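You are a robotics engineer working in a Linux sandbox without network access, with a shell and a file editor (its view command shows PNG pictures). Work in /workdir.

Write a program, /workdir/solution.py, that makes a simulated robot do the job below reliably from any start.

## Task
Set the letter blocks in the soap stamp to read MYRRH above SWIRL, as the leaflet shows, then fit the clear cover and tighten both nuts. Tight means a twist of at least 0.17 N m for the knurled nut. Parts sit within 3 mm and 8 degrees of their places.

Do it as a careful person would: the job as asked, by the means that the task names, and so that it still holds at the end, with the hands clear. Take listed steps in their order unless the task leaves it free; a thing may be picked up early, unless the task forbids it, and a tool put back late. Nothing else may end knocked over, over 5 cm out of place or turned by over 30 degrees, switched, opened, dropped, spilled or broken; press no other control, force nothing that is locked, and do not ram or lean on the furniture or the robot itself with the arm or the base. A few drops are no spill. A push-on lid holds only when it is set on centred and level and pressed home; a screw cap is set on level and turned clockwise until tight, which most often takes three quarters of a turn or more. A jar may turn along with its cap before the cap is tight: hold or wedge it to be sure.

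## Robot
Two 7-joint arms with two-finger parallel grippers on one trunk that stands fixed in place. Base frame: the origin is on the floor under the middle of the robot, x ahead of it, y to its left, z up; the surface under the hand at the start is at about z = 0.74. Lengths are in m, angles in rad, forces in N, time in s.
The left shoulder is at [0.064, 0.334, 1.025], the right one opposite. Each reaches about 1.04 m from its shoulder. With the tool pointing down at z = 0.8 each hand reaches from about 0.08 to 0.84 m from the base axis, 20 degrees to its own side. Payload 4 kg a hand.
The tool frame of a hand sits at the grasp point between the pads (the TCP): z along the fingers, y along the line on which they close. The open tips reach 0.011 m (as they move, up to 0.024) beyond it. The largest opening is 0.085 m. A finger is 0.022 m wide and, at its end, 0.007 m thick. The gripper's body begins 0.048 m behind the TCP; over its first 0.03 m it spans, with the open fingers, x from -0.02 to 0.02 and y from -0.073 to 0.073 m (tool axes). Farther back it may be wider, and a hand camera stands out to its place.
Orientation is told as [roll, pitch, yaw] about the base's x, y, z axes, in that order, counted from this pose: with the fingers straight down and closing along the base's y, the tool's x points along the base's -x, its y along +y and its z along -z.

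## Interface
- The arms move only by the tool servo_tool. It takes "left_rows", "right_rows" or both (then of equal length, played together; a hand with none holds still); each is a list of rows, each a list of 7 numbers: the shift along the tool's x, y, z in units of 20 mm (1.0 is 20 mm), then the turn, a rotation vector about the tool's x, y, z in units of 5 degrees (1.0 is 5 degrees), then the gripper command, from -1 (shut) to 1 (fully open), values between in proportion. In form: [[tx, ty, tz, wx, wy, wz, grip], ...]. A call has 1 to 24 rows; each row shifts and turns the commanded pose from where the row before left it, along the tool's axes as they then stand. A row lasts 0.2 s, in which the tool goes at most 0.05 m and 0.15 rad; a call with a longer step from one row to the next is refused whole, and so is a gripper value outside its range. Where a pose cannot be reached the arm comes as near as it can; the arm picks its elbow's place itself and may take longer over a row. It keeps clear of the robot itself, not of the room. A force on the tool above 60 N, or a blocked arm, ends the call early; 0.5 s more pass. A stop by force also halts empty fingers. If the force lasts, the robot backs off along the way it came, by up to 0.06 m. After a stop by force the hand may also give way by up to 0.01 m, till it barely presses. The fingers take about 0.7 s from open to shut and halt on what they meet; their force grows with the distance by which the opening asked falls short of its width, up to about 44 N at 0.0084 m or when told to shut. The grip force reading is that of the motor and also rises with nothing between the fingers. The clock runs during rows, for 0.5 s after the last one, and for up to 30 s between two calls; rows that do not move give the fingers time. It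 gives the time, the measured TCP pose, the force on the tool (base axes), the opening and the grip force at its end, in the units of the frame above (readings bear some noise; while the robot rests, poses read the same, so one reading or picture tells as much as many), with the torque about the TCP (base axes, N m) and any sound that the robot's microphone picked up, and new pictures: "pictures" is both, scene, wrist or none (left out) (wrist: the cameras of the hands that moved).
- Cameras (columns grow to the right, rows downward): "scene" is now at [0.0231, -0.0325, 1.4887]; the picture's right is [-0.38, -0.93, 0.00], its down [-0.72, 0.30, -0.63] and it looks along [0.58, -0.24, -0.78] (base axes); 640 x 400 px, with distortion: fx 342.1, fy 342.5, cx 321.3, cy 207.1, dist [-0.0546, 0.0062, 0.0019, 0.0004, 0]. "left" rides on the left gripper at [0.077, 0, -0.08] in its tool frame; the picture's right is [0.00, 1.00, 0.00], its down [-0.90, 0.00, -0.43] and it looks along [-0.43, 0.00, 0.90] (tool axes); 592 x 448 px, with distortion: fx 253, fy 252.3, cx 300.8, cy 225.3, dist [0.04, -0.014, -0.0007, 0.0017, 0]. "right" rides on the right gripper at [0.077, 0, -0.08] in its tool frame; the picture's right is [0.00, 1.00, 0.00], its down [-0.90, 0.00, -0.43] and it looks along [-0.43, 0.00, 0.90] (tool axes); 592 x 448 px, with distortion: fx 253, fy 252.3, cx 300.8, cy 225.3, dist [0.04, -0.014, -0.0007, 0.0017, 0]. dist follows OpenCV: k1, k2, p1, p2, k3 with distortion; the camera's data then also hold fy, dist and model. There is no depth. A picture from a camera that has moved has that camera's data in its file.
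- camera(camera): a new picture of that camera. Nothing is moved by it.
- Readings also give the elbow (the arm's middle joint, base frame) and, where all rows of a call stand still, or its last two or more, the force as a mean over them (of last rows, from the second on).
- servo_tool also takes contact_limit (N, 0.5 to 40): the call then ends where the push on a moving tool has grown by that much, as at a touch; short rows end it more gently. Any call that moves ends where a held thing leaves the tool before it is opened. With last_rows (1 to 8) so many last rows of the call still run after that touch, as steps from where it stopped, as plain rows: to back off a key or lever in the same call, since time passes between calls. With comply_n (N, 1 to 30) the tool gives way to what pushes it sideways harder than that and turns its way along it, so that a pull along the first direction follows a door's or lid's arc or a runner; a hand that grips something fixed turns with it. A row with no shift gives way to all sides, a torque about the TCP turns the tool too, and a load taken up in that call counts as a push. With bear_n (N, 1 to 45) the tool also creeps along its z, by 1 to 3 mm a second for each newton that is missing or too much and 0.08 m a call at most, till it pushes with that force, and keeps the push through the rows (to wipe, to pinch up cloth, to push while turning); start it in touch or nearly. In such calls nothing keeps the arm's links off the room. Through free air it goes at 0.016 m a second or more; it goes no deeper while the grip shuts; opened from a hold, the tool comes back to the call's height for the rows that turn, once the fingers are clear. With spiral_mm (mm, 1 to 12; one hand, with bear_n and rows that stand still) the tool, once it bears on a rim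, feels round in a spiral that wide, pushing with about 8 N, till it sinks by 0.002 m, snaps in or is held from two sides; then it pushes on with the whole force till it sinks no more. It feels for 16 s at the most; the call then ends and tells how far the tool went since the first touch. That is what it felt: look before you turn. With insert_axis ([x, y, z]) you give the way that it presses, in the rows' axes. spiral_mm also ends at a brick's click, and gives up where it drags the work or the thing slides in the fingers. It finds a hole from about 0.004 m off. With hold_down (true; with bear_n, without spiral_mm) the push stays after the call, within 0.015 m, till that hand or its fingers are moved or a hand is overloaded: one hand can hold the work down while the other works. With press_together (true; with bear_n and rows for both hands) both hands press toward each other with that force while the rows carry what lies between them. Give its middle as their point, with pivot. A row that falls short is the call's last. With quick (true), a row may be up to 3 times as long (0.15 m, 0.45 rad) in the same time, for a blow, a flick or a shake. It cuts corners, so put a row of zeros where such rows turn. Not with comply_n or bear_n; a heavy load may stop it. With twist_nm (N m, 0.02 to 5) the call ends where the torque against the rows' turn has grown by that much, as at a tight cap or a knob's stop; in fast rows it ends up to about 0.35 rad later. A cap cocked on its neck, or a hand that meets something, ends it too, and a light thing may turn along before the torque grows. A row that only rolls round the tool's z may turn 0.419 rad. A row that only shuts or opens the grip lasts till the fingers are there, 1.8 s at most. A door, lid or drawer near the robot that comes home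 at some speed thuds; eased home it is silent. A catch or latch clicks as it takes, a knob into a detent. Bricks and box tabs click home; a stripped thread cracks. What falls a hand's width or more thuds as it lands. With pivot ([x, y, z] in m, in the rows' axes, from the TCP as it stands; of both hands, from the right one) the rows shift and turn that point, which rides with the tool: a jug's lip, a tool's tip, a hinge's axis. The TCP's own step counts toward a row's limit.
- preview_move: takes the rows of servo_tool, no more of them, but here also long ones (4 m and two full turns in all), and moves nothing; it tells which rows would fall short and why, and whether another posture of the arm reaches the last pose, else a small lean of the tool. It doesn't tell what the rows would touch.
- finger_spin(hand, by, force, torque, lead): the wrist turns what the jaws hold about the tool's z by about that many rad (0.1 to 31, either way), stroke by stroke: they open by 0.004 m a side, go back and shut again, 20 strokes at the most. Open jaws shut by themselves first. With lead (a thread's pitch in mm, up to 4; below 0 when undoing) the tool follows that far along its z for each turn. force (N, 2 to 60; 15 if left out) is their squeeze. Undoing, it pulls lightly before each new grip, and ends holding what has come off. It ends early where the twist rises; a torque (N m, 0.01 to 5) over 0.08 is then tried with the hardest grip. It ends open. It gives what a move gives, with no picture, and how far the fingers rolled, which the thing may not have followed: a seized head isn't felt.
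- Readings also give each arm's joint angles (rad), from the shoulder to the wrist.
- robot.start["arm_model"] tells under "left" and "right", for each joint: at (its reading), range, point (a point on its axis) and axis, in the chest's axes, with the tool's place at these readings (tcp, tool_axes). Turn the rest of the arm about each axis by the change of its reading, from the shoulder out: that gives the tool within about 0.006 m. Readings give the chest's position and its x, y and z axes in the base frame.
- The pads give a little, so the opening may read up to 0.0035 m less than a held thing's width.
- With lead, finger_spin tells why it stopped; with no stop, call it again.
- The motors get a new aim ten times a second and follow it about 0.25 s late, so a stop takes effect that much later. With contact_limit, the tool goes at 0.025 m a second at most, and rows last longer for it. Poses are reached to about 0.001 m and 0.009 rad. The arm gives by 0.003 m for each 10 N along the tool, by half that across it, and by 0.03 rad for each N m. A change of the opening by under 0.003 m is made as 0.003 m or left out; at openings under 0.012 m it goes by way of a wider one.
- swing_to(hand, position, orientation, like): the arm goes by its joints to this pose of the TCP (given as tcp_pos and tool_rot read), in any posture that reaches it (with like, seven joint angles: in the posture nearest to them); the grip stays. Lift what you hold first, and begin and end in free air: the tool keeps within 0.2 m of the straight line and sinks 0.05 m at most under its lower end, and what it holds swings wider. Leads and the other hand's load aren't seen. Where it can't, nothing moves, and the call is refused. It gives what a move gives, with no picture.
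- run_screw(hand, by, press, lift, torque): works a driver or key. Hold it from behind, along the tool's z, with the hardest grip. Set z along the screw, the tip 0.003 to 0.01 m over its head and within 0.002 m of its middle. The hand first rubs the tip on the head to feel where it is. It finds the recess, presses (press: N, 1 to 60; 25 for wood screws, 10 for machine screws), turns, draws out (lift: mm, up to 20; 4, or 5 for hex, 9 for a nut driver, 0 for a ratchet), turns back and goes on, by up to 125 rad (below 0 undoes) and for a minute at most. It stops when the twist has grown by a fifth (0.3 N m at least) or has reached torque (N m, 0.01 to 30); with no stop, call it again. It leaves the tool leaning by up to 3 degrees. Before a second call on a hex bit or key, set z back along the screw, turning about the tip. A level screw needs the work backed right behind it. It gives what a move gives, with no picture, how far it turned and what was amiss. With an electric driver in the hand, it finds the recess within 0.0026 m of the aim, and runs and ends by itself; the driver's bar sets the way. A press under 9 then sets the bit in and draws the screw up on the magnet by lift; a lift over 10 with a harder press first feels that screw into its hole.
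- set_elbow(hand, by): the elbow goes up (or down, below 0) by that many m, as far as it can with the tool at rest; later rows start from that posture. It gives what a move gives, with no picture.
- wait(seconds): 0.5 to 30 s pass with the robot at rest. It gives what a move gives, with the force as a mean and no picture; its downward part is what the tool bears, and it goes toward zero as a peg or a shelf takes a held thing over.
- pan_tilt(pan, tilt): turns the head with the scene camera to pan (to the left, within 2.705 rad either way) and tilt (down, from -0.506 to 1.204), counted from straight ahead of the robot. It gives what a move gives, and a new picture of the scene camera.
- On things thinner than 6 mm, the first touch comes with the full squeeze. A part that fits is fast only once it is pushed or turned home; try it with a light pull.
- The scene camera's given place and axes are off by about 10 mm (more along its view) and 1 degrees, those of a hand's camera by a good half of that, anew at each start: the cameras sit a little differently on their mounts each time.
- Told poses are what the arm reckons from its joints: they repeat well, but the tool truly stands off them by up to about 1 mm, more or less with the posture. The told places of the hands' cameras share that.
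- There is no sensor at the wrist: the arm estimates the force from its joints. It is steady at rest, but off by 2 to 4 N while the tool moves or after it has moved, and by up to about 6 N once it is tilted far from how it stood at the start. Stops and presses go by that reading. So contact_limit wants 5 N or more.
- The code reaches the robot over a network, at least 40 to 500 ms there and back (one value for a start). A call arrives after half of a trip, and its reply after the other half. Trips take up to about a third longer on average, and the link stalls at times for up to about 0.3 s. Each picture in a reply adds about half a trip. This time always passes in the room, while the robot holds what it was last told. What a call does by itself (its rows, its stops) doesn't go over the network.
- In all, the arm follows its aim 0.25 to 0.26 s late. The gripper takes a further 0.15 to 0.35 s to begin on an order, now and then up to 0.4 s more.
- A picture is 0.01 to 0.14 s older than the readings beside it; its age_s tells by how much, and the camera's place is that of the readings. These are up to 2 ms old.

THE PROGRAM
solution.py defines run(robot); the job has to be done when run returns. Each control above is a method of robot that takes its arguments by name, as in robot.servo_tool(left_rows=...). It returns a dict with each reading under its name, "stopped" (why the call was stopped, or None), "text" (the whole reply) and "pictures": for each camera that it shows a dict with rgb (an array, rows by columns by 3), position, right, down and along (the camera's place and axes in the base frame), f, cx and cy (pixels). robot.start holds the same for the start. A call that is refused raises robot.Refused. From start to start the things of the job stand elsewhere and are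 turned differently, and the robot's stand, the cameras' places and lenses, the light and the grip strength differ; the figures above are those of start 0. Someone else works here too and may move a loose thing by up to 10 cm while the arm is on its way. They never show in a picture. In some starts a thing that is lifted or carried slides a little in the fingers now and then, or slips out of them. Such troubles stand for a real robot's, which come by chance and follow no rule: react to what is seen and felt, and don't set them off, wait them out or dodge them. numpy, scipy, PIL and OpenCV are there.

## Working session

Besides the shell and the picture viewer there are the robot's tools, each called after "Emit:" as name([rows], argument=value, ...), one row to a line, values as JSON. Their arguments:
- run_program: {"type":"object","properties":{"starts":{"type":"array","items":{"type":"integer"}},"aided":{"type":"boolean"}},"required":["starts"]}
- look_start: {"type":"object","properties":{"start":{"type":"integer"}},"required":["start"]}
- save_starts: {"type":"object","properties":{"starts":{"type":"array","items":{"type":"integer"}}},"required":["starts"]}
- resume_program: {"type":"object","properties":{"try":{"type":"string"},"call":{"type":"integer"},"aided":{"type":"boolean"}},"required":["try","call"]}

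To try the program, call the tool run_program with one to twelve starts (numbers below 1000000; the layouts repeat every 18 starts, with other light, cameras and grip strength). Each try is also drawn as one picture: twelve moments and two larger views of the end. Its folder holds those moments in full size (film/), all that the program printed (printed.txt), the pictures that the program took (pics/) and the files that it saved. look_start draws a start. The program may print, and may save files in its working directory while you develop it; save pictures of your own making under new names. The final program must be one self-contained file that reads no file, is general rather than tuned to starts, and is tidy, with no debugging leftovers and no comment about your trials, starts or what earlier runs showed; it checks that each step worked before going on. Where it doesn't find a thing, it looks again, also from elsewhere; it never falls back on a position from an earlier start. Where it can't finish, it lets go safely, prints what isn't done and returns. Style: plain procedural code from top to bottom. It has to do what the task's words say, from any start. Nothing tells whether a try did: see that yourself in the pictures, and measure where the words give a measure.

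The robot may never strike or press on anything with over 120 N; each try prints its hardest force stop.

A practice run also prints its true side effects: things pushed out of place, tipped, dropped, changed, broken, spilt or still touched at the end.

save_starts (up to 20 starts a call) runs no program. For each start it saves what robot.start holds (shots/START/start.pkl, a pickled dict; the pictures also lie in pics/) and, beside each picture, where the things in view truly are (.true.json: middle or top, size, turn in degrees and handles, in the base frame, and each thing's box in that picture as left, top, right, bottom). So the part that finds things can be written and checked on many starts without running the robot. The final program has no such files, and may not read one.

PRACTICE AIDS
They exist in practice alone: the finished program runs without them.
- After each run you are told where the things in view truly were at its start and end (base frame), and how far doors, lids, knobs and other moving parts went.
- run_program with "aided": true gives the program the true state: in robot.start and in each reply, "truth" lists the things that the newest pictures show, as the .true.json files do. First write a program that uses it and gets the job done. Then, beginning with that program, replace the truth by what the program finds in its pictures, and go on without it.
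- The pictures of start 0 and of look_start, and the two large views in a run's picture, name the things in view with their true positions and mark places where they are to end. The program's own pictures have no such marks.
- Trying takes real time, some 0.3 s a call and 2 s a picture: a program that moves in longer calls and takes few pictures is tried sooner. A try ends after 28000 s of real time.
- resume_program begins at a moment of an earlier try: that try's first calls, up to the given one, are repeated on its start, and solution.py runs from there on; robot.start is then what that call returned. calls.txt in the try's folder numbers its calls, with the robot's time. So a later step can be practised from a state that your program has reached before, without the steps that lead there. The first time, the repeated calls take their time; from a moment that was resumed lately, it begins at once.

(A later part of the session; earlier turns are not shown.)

```bash
cd /workdir; cat src/p1.py
```

```text
"""Sets the soap stamp to MYRRH above SWIRL, fits the clear cover and tightens both nuts.

The right hand does the work and looks with its own camera; the left hand steadies the stamp.
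Lengths are in metres and angles in radians, unless a name or comment says millimetres.
A place is a pair (origin, rotation matrix) in the base frame.
"""
import functools
import itertools
import math
from collections import Counter
from types import SimpleNamespace

import cv2
import numpy as np
from scipy.ndimage import gaussian_filter1d, grey_erosion, map_coordinates
from scipy.optimize import least_squares
from scipy.spatial.transform import Rotation

MM = 0.001
UP = np.array([0.0, 0.0, 1.0])
TEXT = "MYRRHSWIRL"
TABLE, RACK_TOP, SPARE_TOP, SAFE_HEIGHT = 0.74, 0.756, 0.774, 0.81

# The stamp body: origin in the middle of its top face, x along the lines of text.
BODY_LENGTH, BODY_WIDTH, BODY_HEIGHT = 144 * MM, 70 * MM, 18 * MM
SOCKET_LENGTH, SOCKET_WIDTH = 12.4 * MM, 14.4 * MM
SOCKETS = np.array([[(i % 5 - 2) * 16.5, 18 if i < 5 else -18, 0] for i in range(10)]) * MM
STUDS = np.array([[-58, 0, 0], [58, 0, 0]]) * MM
COLLAR_HEIGHT, STUD_HEIGHT = 16 * MM, 37 * MM
COVER_SEAT, NUT_START, NUT_SEAT = 23 * MM, 46.5 * MM, 41 * MM

# A letter block: origin in the middle of its lettered top, x along the line of text.
HEAD_LENGTH, HEAD_WIDTH, HEAD_HEIGHT, BLOCK_HEIGHT = 15 * MM, 18 * MM, 16 * MM, 28.5 * MM
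SHANK_LENGTH, SHANK_WIDTH, SHANK_END = 11 * MM, 13 * MM, 27 * MM

# The letters on the blocks, spares included, each as one stroke of a pen (millimetres).
STROKES = {
    "A": [(-3.0, -2.4), (0.1, 5.0), (3.2, -2.4), (2.1, -0.3), (-2.1, -0.3)],
    "E": [(2.8, 4.6), (-2.2, 4.6), (-2.2, 1.3), (2.4, 1.3), (-2.2, 1.3), (-2.2, -2.2), (3.0, -2.2)],
    "H": [(-2.7, 4.6), (-2.7, -2.3), (-2.7, 1.3), (2.7, 1.3), (2.7, 4.6), (2.7, -2.3)],
    "I": [(0.0, 4.5), (0.0, -2.3)],
    "L": [(-2.0, 4.5), (-2.0, -2.3), (2.5, -2.3)],
    "M": [(-3.5, -2.4), (-3.2, 4.8), (0.0, -2.1), (3.2, 4.8), (3.5, -2.4)],
    "N": [(-2.7, -2.3), (-2.7, 4.7), (2.7, -2.5), (2.7, 4.6)],
    "O": [(-1.4, 4.5), (1.4, 4.5), (3.2, 2.8), (3.2, -0.6), (1.3, -2.4), (-1.3, -2.4), (-3.2, -0.6),
          (-3.2, 2.8), (-1.4, 4.5)],
    "R": [(-2.6, -2.4), (-2.6, 4.5), (1.2, 4.5), (2.7, 3.6), (2.9, 2.1), (1.3, 0.7), (-2.6, 0.7),
          (0.5, 0.7), (2.9, -2.5)],
    "S": [(2.3, 4.0), (1.0, 4.7), (-1.3, 4.7), (-2.7, 3.6), (-2.2, 2.0), (2.3, 0.7), (2.7, -1.0),
          (1.3, -2.3), (-1.4, -2.3), (-2.9, -1.2)],
    "T": [(-2.7, 4.5), (2.7, 4.5), (0.0, 4.5), (0.0, -2.4)],
    "U": [(-2.7, 4.5), (-2.7, -1.1), (-1.2, -2.3), (1.2, -2.3), (2.7, -1.1), (2.7, 4.5)],
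    "W": [(-4.7, 4.7), (-2.5, -2.6), (0.0, 4.8), (2.5, -2.6), (4.7, 4.7)],
    "Y": [(-2.7, 4.7), (0.0, 0.5), (0.0, -2.3), (0.0, 0.5), (2.7, 4.7)]}
BAR_OFFSET = 6.7 * MM

# The cover: origin in the middle of the plate's top face, x along its length.
COVER_LENGTH, COVER_WIDTH, COVER_THICKNESS = 144 * MM, 66 * MM, 6 * MM
HANDLE_LENGTH, HANDLE_WIDTH, HANDLE_HEIGHT = 38 * MM, 12 * MM, 24 * MM

# A nut: origin in the middle of its top face.
NUT_RADIUS, BOSS_RADIUS, BORE_RADIUS = 12.3 * MM, 7.5 * MM, 3 * MM
NUT_HEIGHT, KNURL_HEIGHT = 16 * MM, 11 * MM
NUT_PITCH, NUT_TORQUE = 1 * MM, 0.17

# The ways in which a fallen part can rest: how far its top leans toward x, and its turn about its own axis (degrees).
RESTS = {"block": {"face": (90, 90), "side": (90, 0), "top": (180, 0)},
         "nut": {"cone": (46, 0), "rim": (90, 0), "top": (180, 0)},
         "cover": {}}
MATERIAL = {"block": "cream", "spare": "cream", "nut": "dim", "cover": "wood"}

# The leaflets lean back at the far side of the table. The shelves keep behind and to the right of this corner.
LEAFLET_LEAN = math.radians(30)
SHELF_CORNER = (0.24, -0.5)
PARKING = {"left": (0.38, 0.3, 1.03), "right": (0.38, -0.42, 1.03)}

FINGERS_DOWN = np.diag([-1.0, 1.0, -1.0])
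CAMERA_MOUNT = [0.077, 0, -0.08]
FULL_OPENING, SPIN_SWEEP = 0.085, 2.5
UPPER_ARM, FOREARM, WRIST_TO_TCP = 0.4208, 0.3143, 0.3095

state = SimpleNamespace()


class Mishap(Exception):
    """A step went wrong and has to be begun again."""


class GiveUp(Exception):
    """The job cannot be finished."""


# ---------------------------------------------------------------- geometry

def about_z(angle):
    return Rotation.from_rotvec(angle * UP).as_matrix()


def about_y(angle):
    return Rotation.from_rotvec([0, angle, 0]).as_matrix()


def turns_round(count):
    return np.arange(count) * 2 * math.pi / count


def wrap(angle):
    return (angle + math.pi) % (2 * math.pi) - math.pi


def heading(vector):
    return math.atan2(vector[1], vector[0])


def flat_distance(a, b):
    return math.hypot(a[0] - b[0], a[1] - b[1])


def turn_between(first, second):
    return Rotation.from_matrix(second @ first.T).as_rotvec()


def to_base(place, points):
    return place[0] + np.asarray(points) @ place[1].T


def to_local(place, points):
    return (np.asarray(points) - place[0]) @ place[1]


def within(outer, inner):
    """A place given in the axes of the place outer, as a place in the base frame."""
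    return to_base(outer, inner[0]), outer[1] @ inner[1]


def inverse(place):
    return -place[0] @ place[1], place[1].T


def apart(first, second):
    """The distance and the angle between two places."""
    return np.linalg.norm(first[0] - second[0]), np.linalg.norm(turn_between(first[1], second[1]))


def level_place(x, y, z, yaw):
    return np.array([x, y, z]), about_z(yaw)


def raised(place, height):
    return place[0] + height * UP, place[1]


def drawn_back(tool, distance):
    return tool[0] - distance * tool[1][:, 2], tool[1]


def tool_frame(yaw, lean=0.0):
    """Fingers down with the camera behind them as seen along yaw; a lean above 0 lifts the camera."""
    return about_z(yaw) @ about_y(lean) @ FINGERS_DOWN


def yaw_and_lean(rotation):
    """The inverse of tool_frame."""
    return heading(rotation[:, 1]) - math.pi / 2, math.atan2(rotation[2, 0], -rotation[2, 2])


def box(xs, ys, zs):
    return np.array(list(itertools.product(xs, ys, zs)), float)


def drum(radius, zs, sides=24):
    return np.array([[radius * math.cos(a), radius * math.sin(a), z] for a in turns_round(sides) for z in zs])


# ---------------------------------------------------------------- the arms

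def height_error(hand="right"):
    """By how much the hand's position reads too high. This is known only for the right hand."""
    return UP * (state.errors[6] if hand == "right" else 0.0)


def tool_place(hand="right"):
    rotation = Rotation.from_euler("xyz", state.reading[hand + "_tool_rot"]).as_matrix()
    return state.reading[hand + "_tcp_pos"] - height_error(hand), rotation @ FINGERS_DOWN


def joints(hand):
    return np.array(state.reading[hand + "_joint angles"])


def opening(hand="right"):
    return state.reading[hand + "_width"]


def tip_reach(width):
    """How far the finger tips stand beyond the TCP at this opening."""
    return 0.0105 + math.sqrt(0.0571 ** 2 - (0.0376 - (FULL_OPENING - width) / 2) ** 2) - 0.0433


def shoulder(hand):
    return state.chest + state.arms[hand]["point"][1]


def forward_kinematics(hand, angles):
    """The tool's place, and a point on and the axis of each joint."""
    arm = state.arms[hand]
    turns = Rotation.from_rotvec(arm["axis"] * (angles - arm["at"])[:, None]).as_matrix()
    rotation, shift, points, axes = np.eye(3), state.chest, [], []
    for turn, point, axis in zip(turns, arm["point"], arm["axis"]):
        points.append(shift + rotation @ point)
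        axes.append(rotation @ axis)
        shift = shift + rotation @ (point - turn @ point)
        rotation = rotation @ turn
    place = shift + rotation @ arm["tcp"], rotation @ arm["tool_axes"].T
    return place, np.array(points), np.array(axes)


def error_and_jacobian(hand, angles, place):
    """The shift and turn that would take the tool to this place, and how each joint shifts and turns the tool."""
    reached, points, axes = forward_kinematics(hand, angles)
    return (np.r_[place[0] - reached[0], turn_between(reached[1], place[1])],
            np.vstack([np.cross(axes, reached[0] - points).T, axes.T]))


def inverse_kinematics(hand, place, swivel):
    """Elbow-up joint angles for the tool's place with joint 3 at swivel, or None."""
    wrist = place[0] - WRIST_TO_TCP * place[1][:, 2] - shoulder(hand)
    reach = np.linalg.norm(wrist)
    if not 0.24 < reach < UPPER_ARM + FOREARM - 0.008:
        return None
    bend = math.acos((reach ** 2 - UPPER_ARM ** 2 - FOREARM ** 2) / (2 * UPPER_ARM * FOREARM))
    tilt = math.acos(wrist[2] / reach) - math.atan2(FOREARM * math.sin(bend),
                                                    UPPER_ARM + FOREARM * math.cos(bend))
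    azimuth = heading(wrist) if hand == "right" else -heading(wrist)
    angles = np.array([azimuth, tilt, 0, bend, 0, max(0.3, math.pi - tilt - bend), 0])
    reached, _, axes = forward_kinematics(hand, angles)
    angles[6] = turn_between(reached[1], place[1]) @ axes[6]
    for _ in range(40):
        error, jacobian = error_and_jacobian(hand, angles, place)
        error, jacobian = np.r_[error, swivel - angles[2]], np.vstack([jacobian, np.eye(7)[2]])
        if np.abs(error).max() < 1e-4:
            return wrap(angles)
        step = np.linalg.solve(jacobian.T @ jacobian + 1e-6 * np.eye(7), jacobian.T @ error)
        angles = angles + step * min(1.0, 0.4 / np.abs(step).max())
    return None


def posture_ok(hand, angles, slack=0.0):
    """Within the joints' ranges, and with the arm away from the trunk, the shelves and the parked left hand."""
    if angles is None:
        return False
    limits = state.arms[hand]["range"]
    margin = np.array([0.1, 0.1, 0.1, 0.06, 0.15, 0.1, 0.15])
    if (angles < limits[:, 0] + margin).any() or (angles > limits[:, 1] - margin).any() or abs(angles[5]) < 0.15:
        return False
    root, elbow, wrist = forward_kinematics(hand, angles)[1][[1, 3, 5], :2]
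    arm = np.vstack([np.linspace(root, elbow, 12), np.linspace(elbow, wrist, 12)])
    return (abs(elbow[1]) < 0.39 + 2 * slack + 1.5 * max(0.0, elbow[0] - 0.3)
            and np.linalg.norm((arm - SHELF_CORNER).clip(0), axis=1).min() > 0.1 - slack
            and flat_distance(wrist, state.chest) > 0.29
            and (hand == "left" or flat_distance(wrist, PARKING["left"]) > 0.2))


def good_stretch(angles, way):
    """How many places of a way the right arm passes in a good posture, if rows take it there from these angles."""
    for count, place in enumerate(way):
        for _ in range(2):
            error, jacobian = error_and_jacobian("right", angles, place)
            angles = angles + np.linalg.lstsq(jacobian, error, rcond=None)[0]
        if not posture_ok("right", angles, 0.01):
            return count
    return len(way)


def wrist_stays_bent(place):
    """Whether the right wrist is far from straight at this place. Near to that, rows swing the elbow far out."""
    angles = inverse_kinematics("right", place, 0.0)
    return angles is not None and math.cos(angles[4]) * math.sin(angles[5]) > 0.15


def find_posture(hand, places):
    """Joint angles for the first of these places from which the others can be reached too."""
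    for swivel in (0.3, 0.6, 0.0, 0.9, -0.3, 1.2):
        first = inverse_kinematics(hand, places[0], swivel)
        if not posture_ok(hand, first):
            continue
        others = (inverse_kinematics(hand, place, swivel) for place in places[1:])
        if all(posture_ok(hand, q) and np.abs(q - first).max() < 1.0 for q in others):
            return first
    return None


def take_reading(reply):
    """Keeps the readings, and notices when the load has left the fingers."""
    state.reading = {**state.reading, **reply}
    if state.load and (opening() < state.load.width - 7 * MM or "left the" in (reply["stopped"] or "")):
        state.lost_at, state.load, state.aim["right"] = tool_place()[0], None, tool_place()
        raise Mishap("the part slipped out of the fingers")
    return reply


def servo(hand, rows, **options):
    rows = [[float(value) for value in row] for row in rows]
    return take_reading(state.robot.servo_tool(**{hand + "_rows": rows}, **options))


def still_row(hand):
    return [0, 0, 0, 0, 0, 0, state.grip[hand]]


def set_opening(width, hand="right"):
    state.grip[hand] = min(1.0, 2 * width / FULL_OPENING - 1)
    servo(hand, [still_row(hand)])


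def rows_between(first, second, step):
    """The equal shifts and turns, each in the tool's own axes, that lead from one place to another."""
    shift = to_local(first, second[0])
    turn = Rotation.from_matrix(first[1].T @ second[1]).as_rotvec()
    count = max(1, math.ceil(np.linalg.norm(shift) / step), math.ceil(np.linalg.norm(turn) / 0.13))
    turned = Rotation.from_rotvec(np.outer(np.arange(count) / count, turn)).as_matrix()
    return [[*(shift @ axes / count / 0.02), *(np.degrees(turn / count) / 5)] for axes in turned]


def glide(*places, hand="right", step=0.015, **options):
    """Moves the tool on straight lines through these places. True if it was not stopped."""
    rows = [row + [state.grip[hand]] for first, second in zip([state.aim[hand], *places], places)
            for row in rows_between(first, second, step)]
    for first in range(0, len(rows), 24):
        if servo(hand, rows[first:first + 24], **options)["stopped"]:
            state.aim[hand] = tool_place(hand)
            return False
    state.aim[hand] = places[-1]
    return True


def swing(hand, place, angles):
    """Goes by the joints to this place and posture. True if the tool got there."""
    orientation = Rotation.from_matrix(place[1] @ FINGERS_DOWN).as_euler("xyz")
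    try:
        reply = state.robot.swing_to(hand=hand, position=(place[0] + height_error(hand)).tolist(),
                                     orientation=orientation.tolist(), like=angles.tolist())
    except state.robot.Refused as refusal:
        log("swing refused:", refusal)
        return False
    take_reading(reply)
    arrived = np.linalg.norm(tool_place(hand)[0] - place[0]) < 0.004 and not reply["stopped"]
    state.aim[hand] = place if arrived else tool_place(hand)
    return arrived


def begin(robot):
    start = robot.start
    state.robot, state.reading = robot, dict(start)
    state.chest = np.array(start["chest position"])
    state.arms = {hand: {key: np.array(value, float) for key, value in arm.items()}
                  for hand, arm in start["arm_model"].items()}
    # The errors: the camera's shift and turn on its mount, and by how much the arm's heights read too high.
    state.errors, state.camera_offset, state.calibrated = np.zeros(7), np.zeros(3), False
    state.aim = {hand: tool_place(hand) for hand in ("left", "right")}
    state.grip = {"left": 1.0, "right": 1.0}
    state.leaflets, state.things, state.barred = [], [], []
    state.wood, state.racks = np.zeros((2, *MAP.shape[:2]), np.uint8)
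    state.body, state.filled, state.covered, state.nutted = None, [], False, []
    state.load, state.lost_at, state.misses, state.looks_left = None, None, 0, 160
```

View /tmp/v.png

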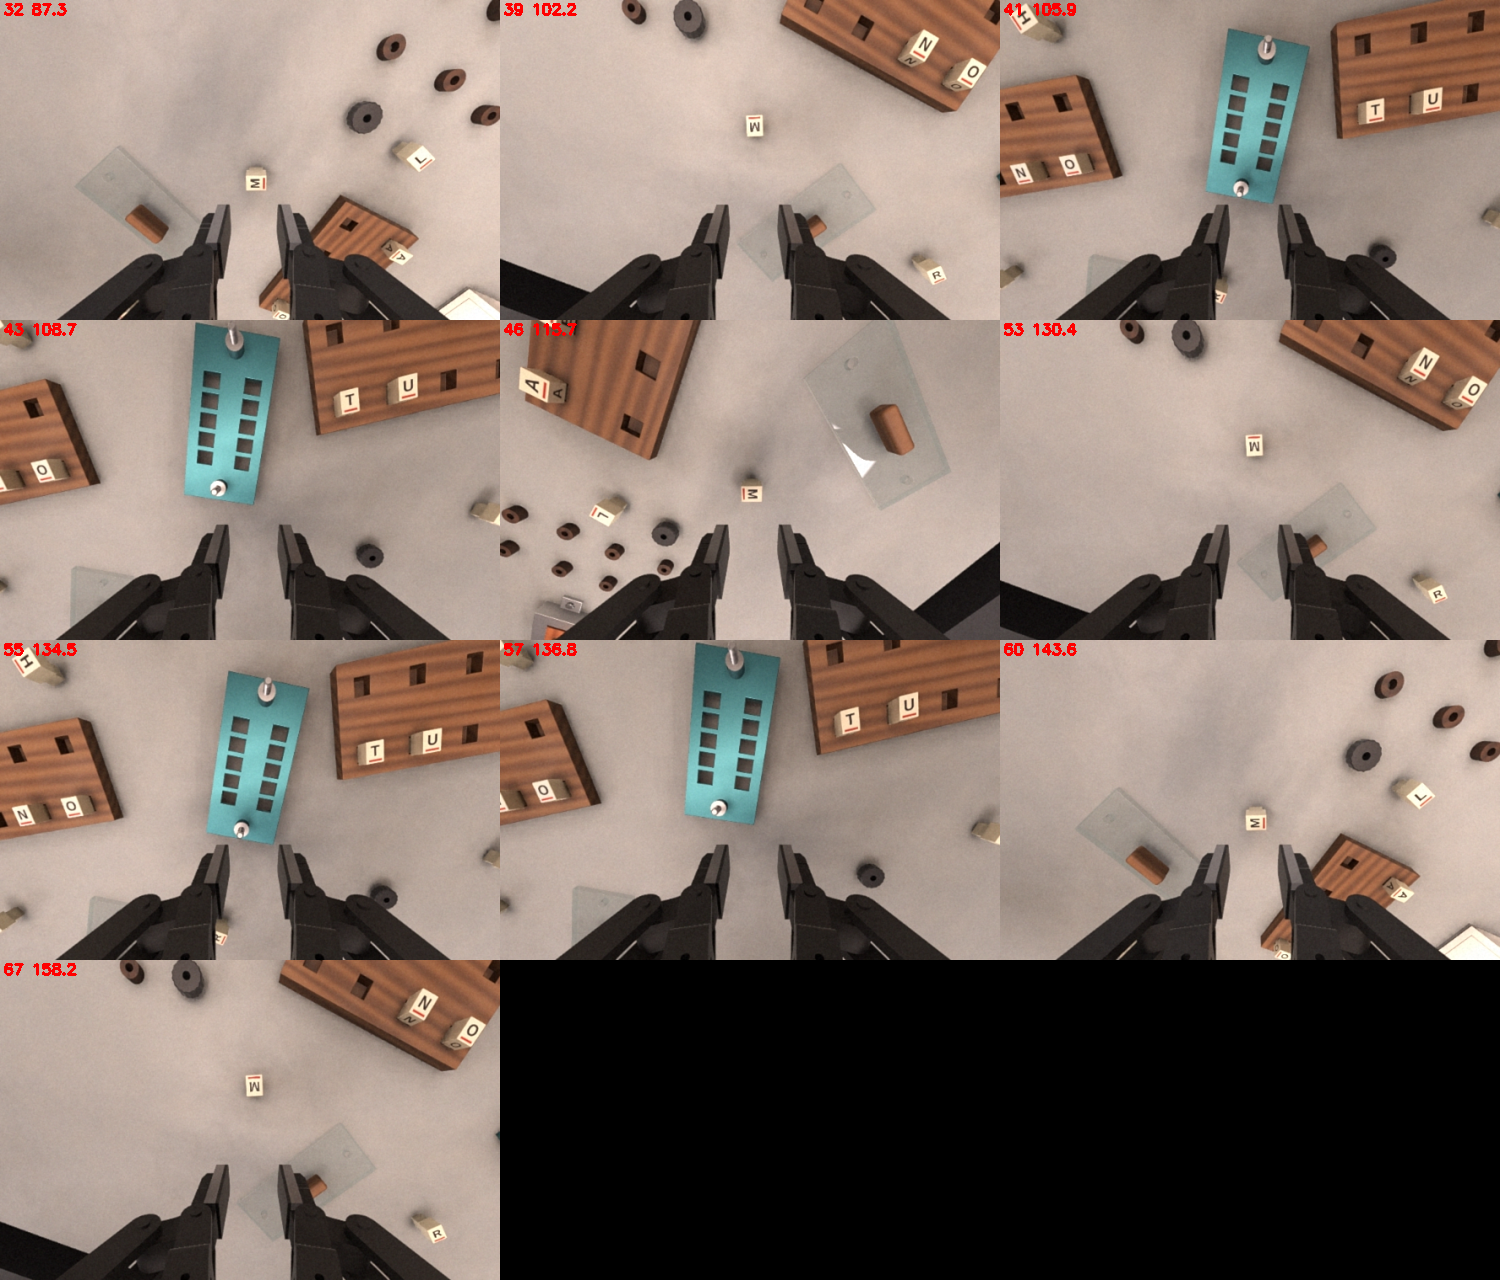

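```bash
cd /workdir; cat dev/mk.sh; cat dev/trace.py 2>/dev/null | head -80; dev/mk.sh; cat src/p3.py
```

```text
#!/bin/bash
cd /workdir && cat src/p?.py dev/trace.py "$@" > solution.py && python3 -c "import solution"


# ---- development aids (not part of the final program)
import pickle as _pickle, zlib as _zlib, sys as _sys, time as _time
_trace = open("trace.txt", "w")
_print = print


def log(*a):
    _print("%7.1f" % state.reading["clock"], *a, file=_trace, flush=True)


def print(*a, **k):
    log(*a)
    _print("%.0f" % state.reading["clock"], *a, **k)


def _wrap(name, fmt):
    fn = globals()[name]

    def inner(*a, **k):
        try:
            log(">" + name, fmt(*a, **k))
        except Exception as e:
            log(">" + name, "?", e)
        return fn(*a, **k)
    globals()[name] = inner


def _th(t):
    return "%s %s %s %s %d s%.2f" % (t.kind, t.letter, t.rest, t.place[0].round(4), np.degrees(heading(t.place[1][:, 0])), t.score)


def _dump():
    d = {k: v for k, v in vars(state).items() if k != "robot"}
    d["reading"] = {k: v for k, v in d["reading"].items() if k not in ("pictures", "truth")}
    open("state_%06.1f.pkl" % state.reading["clock"], "wb").write(_zlib.compress(_pickle.dumps(d)))
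    return ""


_wrap("take", lambda t, g: _th(t) + " turn %.2f lean %.2f room %.3f" % (g.turn, g.lean, g.room))
_wrap("put_down", lambda *a, **k: state.load.thing.kind)
_wrap("search", lambda f, h: (_sys._getframe(2).f_code.co_name, h.round(3)))
_wrap("raise_up", _th)
_wrap("rescue", lambda k, t: (k, state.lost_at.round(3)))
_wrap("unscrew", lambda: "")
_wrap("move_stamp", lambda e: (e, _th(stamp())))
_wrap("set_block", lambda s: TEXT[s] + _dump())
_wrap("fit_cover", _dump)
_wrap("tighten_nut", _dump)
_take_reading = take_reading


def take_reading(reply):
    s = reply.get("stopped")
    if s and not any(w in s for w in ("as at a touch", "grew by", "changed by as much", "twist at the wrist rose", "it sank and bears")):
        log("STOPPED", s[:200], reply.get("right_tcp_pos"))
    e = reply.get("right_elbow")
    if e is not None and -e[1] > 0.52 + 1.5 * max(0, e[0] - 0.3):
        log("ELBOW", e, _sys._getframe(2).f_code.co_name, _sys._getframe(3).f_code.co_name, reply["right_tcp_pos"])
    for line in reply.get("text", "").splitlines():
        if any(w in line for w in ("leant", "rammed", "struck", "blocked", "knock")):
            log("LEANT", line[:160], _sys._getframe(1).f_code.co_name, _sys._getframe(2).f_code.co_name, _sys._getframe(3).f_code.co_name, reply.get("right_tcp_pos"), reply.get("right_tool_rot"))
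    if reply.get("sound"):
        log("SOUND", reply["sound"])
    return _take_reading(reply)


_know = get_to_know_the_table


def get_to_know_the_table():
    _know()
    log("errors", (state.errors * 1e3).round(1), _th(stamp()), [(f[0].round(3), round(h, 2)) for f, h in state.leaflets])
    log("things", "".join(sorted(t.letter for t in state.things if t.kind == "block")), "".join(sorted(t.letter for t in state.things if t.kind == "spare")),
        [(t.kind, t.rest) for t in state.things if not t.letter])


_look = look
_looks = []
# ---------------------------------------------------------------- matching shapes

def peak_offset(before, peak, after):
    """Where a parabola through three evenly spaced values peaks, from the middle one."""
    bend = before - 2 * peak + after
    return float(np.clip((before - after) / (2 * bend), -0.5, 0.5)) if bend < 0 else 0.0


def best_match(view, image, pattern, guess, reach, turns, cell):
    """Shifts and turns a pattern on its level. Gives the best correlation and the place for it.

    pattern(place) draws the thing as seen from above in its own axes, with pixels of size cell.
    """
    results = []
    for turn in turns:
        place = guess[0], about_z(turn) @ guess[1]
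        drawing = pattern(place)
        steps = round(reach / cell)
        grid = plane_grid((drawing.shape[1] // 2 + steps) * cell, (drawing.shape[0] // 2 + steps) * cell, cell)
        scores = cv2.matchTemplate(rectify(view, image, to_base(place, grid)), drawing, cv2.TM_CCOEFF_NORMED)
        row, column = np.unravel_index(scores.argmax(), scores.shape)
        padded = np.pad(scores, 1, mode="reflect")
        x = column - steps + peak_offset(*padded[row + 1, column:column + 3])
        y = steps - row - peak_offset(*padded[row:row + 3, column + 1])
        results.append((float(scores.max()), to_base(place, [x * cell, y * cell, 0])))
    scores = [score for score, _ in results]
    best = int(np.argmax(scores))
    between = peak_offset(*scores[best - 1:best + 2]) if 0 < best < len(turns) - 1 else 0.0
    turn = np.interp(best + between, range(len(turns)), turns)
    return scores[best], (results[best][1], about_z(turn) @ guess[1])


def silhouette(view, place, parts, half_length, half_width, cell):
    """Convex parts, each with its shade, drawn where the camera sees them on the level of place."""
    canvas = np.zeros(plane_grid(half_length, half_width, cell).shape[:2], np.uint8)
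    middle = np.array(canvas.shape[::-1]) // 2
    eye = to_local(place, view["position"])
    for solid, shade in parts:
        rays = to_local(place, solid) - eye
        flat = eye[:2] - rays[:, :2] * eye[2] / np.minimum(rays[:, 2:], -0.01)
        corners = np.round((flat * [1, -1] / cell + middle) * 16).astype(np.int32)
        cv2.fillConvexPoly(canvas, cv2.convexHull(corners), 255 * shade, cv2.LINE_AA, 4)
    return smooth(canvas / 255, 1.0)


def patches(view, material, level, least_area, most_area, known=()):
    """The patches of a material that have such an area, as places on this level with x along their length.

    What lies behind the known solids is left out.
    """
    cell = 1.5 * MM
    below = np.r_[on_level(view, view["centre"] - [0, 60], level)[:2], level]
    half = min(0.32, 1.3 * (view["position"][2] - level))
    grid = plane_grid(half, half, cell) + below
    mask = (rectify(view, materials(view)[material] * (1 - hidden_mask(view, known)), grid) > 0.5).astype(np.uint8)
    mask = cv2.morphologyEx(closed(mask, 3), cv2.MORPH_OPEN, np.ones((3, 3), np.uint8))
    _, labels, stats, _ = cv2.connectedComponentsWithStats(mask)
    found = [grid[labels == label] for label in range(1, len(stats))
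             if least_area < stats[label, 4] * cell ** 2 < most_area]
    return [(points.mean(0), about_z(heading(np.linalg.eigh(np.cov(points.T))[1][:, 2])))
            for points in found if not behind_leaflet(view, points.mean(0))]


def fully_seen(view, solids):
    """Whether these solids lie within the picture, and not behind the fingers."""
    inside = in_picture(view, project(view, np.vstack(solids))).all()
    return inside and not (solids_mask(view, solids) & hidden_mask(view)).any()


# ---------------------------------------------------------------- the leaflets

def paper_rim(view):
    """Points at the back of the table where its plain grey gives way sharply to plain white paper."""
    grid = plane_grid(0.12, 0.27, MM)[::3] + [0.82, view["position"][1], TABLE]
    colours = np.array([rectify(view, view["rgb"], grid + [shift * MM, 0, 0]) for shift in (-4, -1, 1, 4)])
    before, near, far, after = colours.mean(3)
    sharp = far - near >= np.maximum(cv2.dilate(far - near, np.ones((1, 9), np.uint8)), 0.42 * (after - before))
    plain = np.ptp(colours[[0, 3]], axis=3).max(0) < 0.17
    whiter = (before > 0.55) & (after > np.maximum(0.95, 1.15 * before))
    return grid[sharp & plain & whiter & in_picture(view, project(view, grid), 6)]


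def find_leaflets(views):
    """Each leaflet as the place of the middle of its foot, with x outward, and its half length."""
    points, leaflets = np.array([point for view in views for point in paper_rim(view)]), []
    while len(points) > 12:
        lines = []
        for angle in np.radians(np.arange(-12, 12.1, 0.5)):
            depths = points @ about_z(angle)[:, 0]
            near = np.abs(depths[:, None] - depths) < 3 * MM
            lines.append((near.sum(1).max(), angle, near[near.sum(1).argmax()]))
        _, angle, on_line = max(lines, key=lambda line: line[0])
        local = points @ about_z(angle)
        depth = np.median(local[on_line, 0])
        along = np.sort(local[np.abs(local[:, 0] - depth) < 5 * MM, 1])
        run = max(np.split(along, np.flatnonzero(np.diff(along) > 0.035) + 1), key=len)
        if len(run) < 12 or run[-1] - run[0] < 0.03:
            points = points[~on_line]
            continue
        middle = about_z(angle) @ [depth, (run[0] + run[-1]) / 2, TABLE]
        leaflets.append(((middle, about_z(angle)), (run[-1] - run[0]) / 2))
        points = points[(local[:, 1] < run[0] - 0.06) | (local[:, 1] > run[-1] + 0.06)]
    return leaflets


def leaflet_clearance(points):
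    """How far each point stays from the leaning leaflets; below 0 it lies behind one."""
    clearance = np.ones(len(points))
    for foot, half_length in state.leaflets:
        x, y, z = to_local(foot, points).T
        ahead = z * math.sin(LEAFLET_LEAN) - x * math.cos(LEAFLET_LEAN)
        clearance = np.minimum(clearance, np.maximum(ahead, np.abs(y) - half_length))
    return clearance


def behind_leaflet(view, point):
    """Whether the ray to this point meets a leaflet, so that what it shows is only printed."""
    ray = (point - view["position"]) * (view["position"][2] - TABLE) / (view["position"][2] - point[2])
    return (leaflet_clearance(view["position"] + np.linspace(0, 1, 30)[:, None] * ray) < 0).any()


# ---------------------------------------------------------------- finding the body, and the camera by it

def body_parts(body):
    sockets = [to_base(body, rectangle(SOCKET_LENGTH, SOCKET_WIDTH) + socket) for socket in SOCKETS]
    return [(body_slab(body, 12 * MM), 1)] + [(solid, 0) for solid in sockets + body_solids(body)]


def match_body(view, guess, reach, turns):
    """Looks for the body around a guess. Gives its place, the share of its edges that fit, and these."""
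    teal = materials(view)["teal"]
    for cell, reach, turns in ((2 * MM, reach, turns), (1 * MM, 4 * MM, range(-6, 7, 2))):
        _, guess = best_match(view, teal, lambda place: silhouette(
            view, place, body_parts(place), 0.088, 0.052, cell), guess, reach, np.radians(turns), cell)
    return fit_body(view, right_way_round(view, guess))


def right_way_round(view, body):
    """The body's two ends are alike: the blocks that are set tell which is which, else its last place."""
    def fitness(place):
        reads = [match_face(view, seat_place(place, slot), TEXT[slot], 2 * MM, [0])[0] for slot in state.filled]
        kept = place[1][:, 0] @ state.body[1][:, 0] > 0 if state.body else 0
        return sum(read > 0.78 for read in reads) + kept / 2

    return max((body, (body[0], about_z(math.pi) @ body[1])), key=fitness)


def find_body(views):
    """The body's place in the view that shows it best, or None."""
    best, most = None, 50
    for view in views:
        for patch in patches(view, "teal", TABLE + BODY_HEIGHT, 0.002, 0.02):
            body, share, edges = match_body(view, patch, 0.03, range(0, 360 if state.filled else 180, 8))
            if share > 0.45 and share * len(edges[0]) > most and in_range(view, body[0]):
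                best, most = body, share * len(edges[0])
    return best


def camera_offset(views):
    """The shift that brings the camera's told positions in line with the tool's; it may also sit off along its view."""
    shifts = np.vstack([np.c_[np.eye(3), view["told"][1][:, 2]] for view in views])
    gaps = np.concatenate([view["mount"] - view["told"][0] for view in views])
    return np.linalg.lstsq(shifts, gaps, rcond=None)[0][:3]


def calibrate(views, body):
    """Finds the errors and the body's place that best explain the near views of it. True if they do it well."""
    state.camera_offset = camera_offset(views)
    views = [view for view in views if flat_distance(view["position"], body[0]) < 0.22]
    fits = [match_body(view, body, 0.03, range(-9, 10, 3)) for view in views]
    seen = [(view, edges) for view, (_, share, edges) in zip(views, fits) if share > 0.6]
    if len(seen) < 5:
        return False

    def place_of(values):
        return level_place(values[7], values[8], TABLE + BODY_HEIGHT, values[9])

    def misfits(values):
        parts = [edge_errors(aim_view(view, values), place_of(values), edges) for view, edges in seen]
        return np.concatenate(parts + [values[:3] / 0.006, values[3:6] / 0.01, values[6:7] / 0.001])

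    values = solve(misfits, np.r_[state.errors, body[0][:2], heading(body[1][:, 0])], scale=1.0)
    log("calibrate", len(seen), np.percentile(np.abs(misfits(values)), 85).round(2), (state.camera_offset / MM).round(1))
    if np.percentile(np.abs(misfits(values)), 85) < 1.2:
        state.errors, state.body, state.calibrated = values[:7], place_of(values), True
    return state.calibrated
```

Emit:
run_program(starts=[311])

```text
start 311: the program ran to its end; ended at 292 s after 136 calls; force stops 0; side effects: none; picture: runs/056_start311/film.png
truly, at the start (base frame, m): stamp body middle [0.617, -0.432, 0.768], turned -21.0 degrees; letter m block middle [0.5, -0.124, 0.754], turned 118.0 degrees; letter y block middle [0.478, -0.671, 0.754], turned 57.0 degrees; letter r block middle [0.782, -0.546, 0.754], turned -7.0 degrees; letter r block middle [0.751, -0.375, 0.754], turned -14.0 degrees; letter h block middle [0.726, -0.268, 0.754], turned -163.0 degrees; letter s block middle [0.565, -0.749, 0.754], turned 135.0 degrees; letter w block middle [0.703, -0.755, 0.754], turned 6.0 degrees; letter i block middle [0.768, -0.284, 0.754], turned 131.0 degrees; letter r block middle [0.445, -0.362, 0.754], turned -34.0 degrees; letter l block middle [0.609, -0.041, 0.754], turned 79.0 degrees; stamp cover middle [0.426, -0.221, 0.755], turned -25.0 degrees; knurled nut middle [0.555, -0.035, 0.748], turned -35.0 degrees; knurled nut middle [0.451, -0.552, 0.748], turned -102.0 degrees; spacer ring middle [0.541, 0.013, 0.745], turned -90.0 degrees; spacer ring middle [0.546, 0.07, 0.745], turned -90.0 degrees
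truly, at the end (base frame, m): stamp body middle [0.617, -0.432, 0.768], turned -21.0 degrees; letter m block middle [0.5, -0.124, 0.754], turned 118.0 degrees; letter y block middle [0.478, -0.671, 0.754], turned 57.0 degrees; letter r block middle [0.782, -0.546, 0.754], turned -7.0 degrees; letter r block middle [0.751, -0.375, 0.754], turned -14.0 degrees; letter h block middle [0.726, -0.268, 0.754], turned -163.0 degrees; letter s block middle [0.565, -0.749, 0.754], turned 135.0 degrees; letter i block middle [0.768, -0.284, 0.754], turned 131.0 degrees; letter r block middle [0.445, -0.362, 0.754], turned -34.0 degrees; letter l block middle [0.609, -0.041, 0.754], turned 79.0 degrees; stamp cover middle [0.426, -0.221, 0.755], turned -25.0 degrees; knurled nut middle [0.555, -0.035, 0.748], turned -35.0 degrees; knurled nut middle [0.451, -0.552, 0.748], turned -102.0 degrees; dish slat middle [0.558, 0.42, 0.744], turned -88.0 degrees; dowelled rail middle [0.628, 0.22, 0.799], turned -90.0 degrees; letter t block middle [0.61, -0.536, 0.759], turned -90.0 degrees
92 Trying again to set M in socket 1: the fingers did not close on the part as they should.
120 Trying again to set M in socket 1: the fingers did not close on the part as they should.
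147 Trying again to set M in socket 1: the fingers did not close on the part as they should.
174 Trying again to set M in socket 1: the fingers did not close on the part as they should.
202 Trying again to set M in socket 1: the fingers did not close on the part as they should.
229 Trying again to set M in socket 1: the fingers did not close on the part as they should.
256 Trying again to set M in socket 1: the fingers did not close on the part as they should.
283 Trying again to set M in socket 1: the fingers did not close on the part as they should.
283 Not done, as it could not set M in socket 1. Still to do: set M in socket 1, and the steps after it.
```

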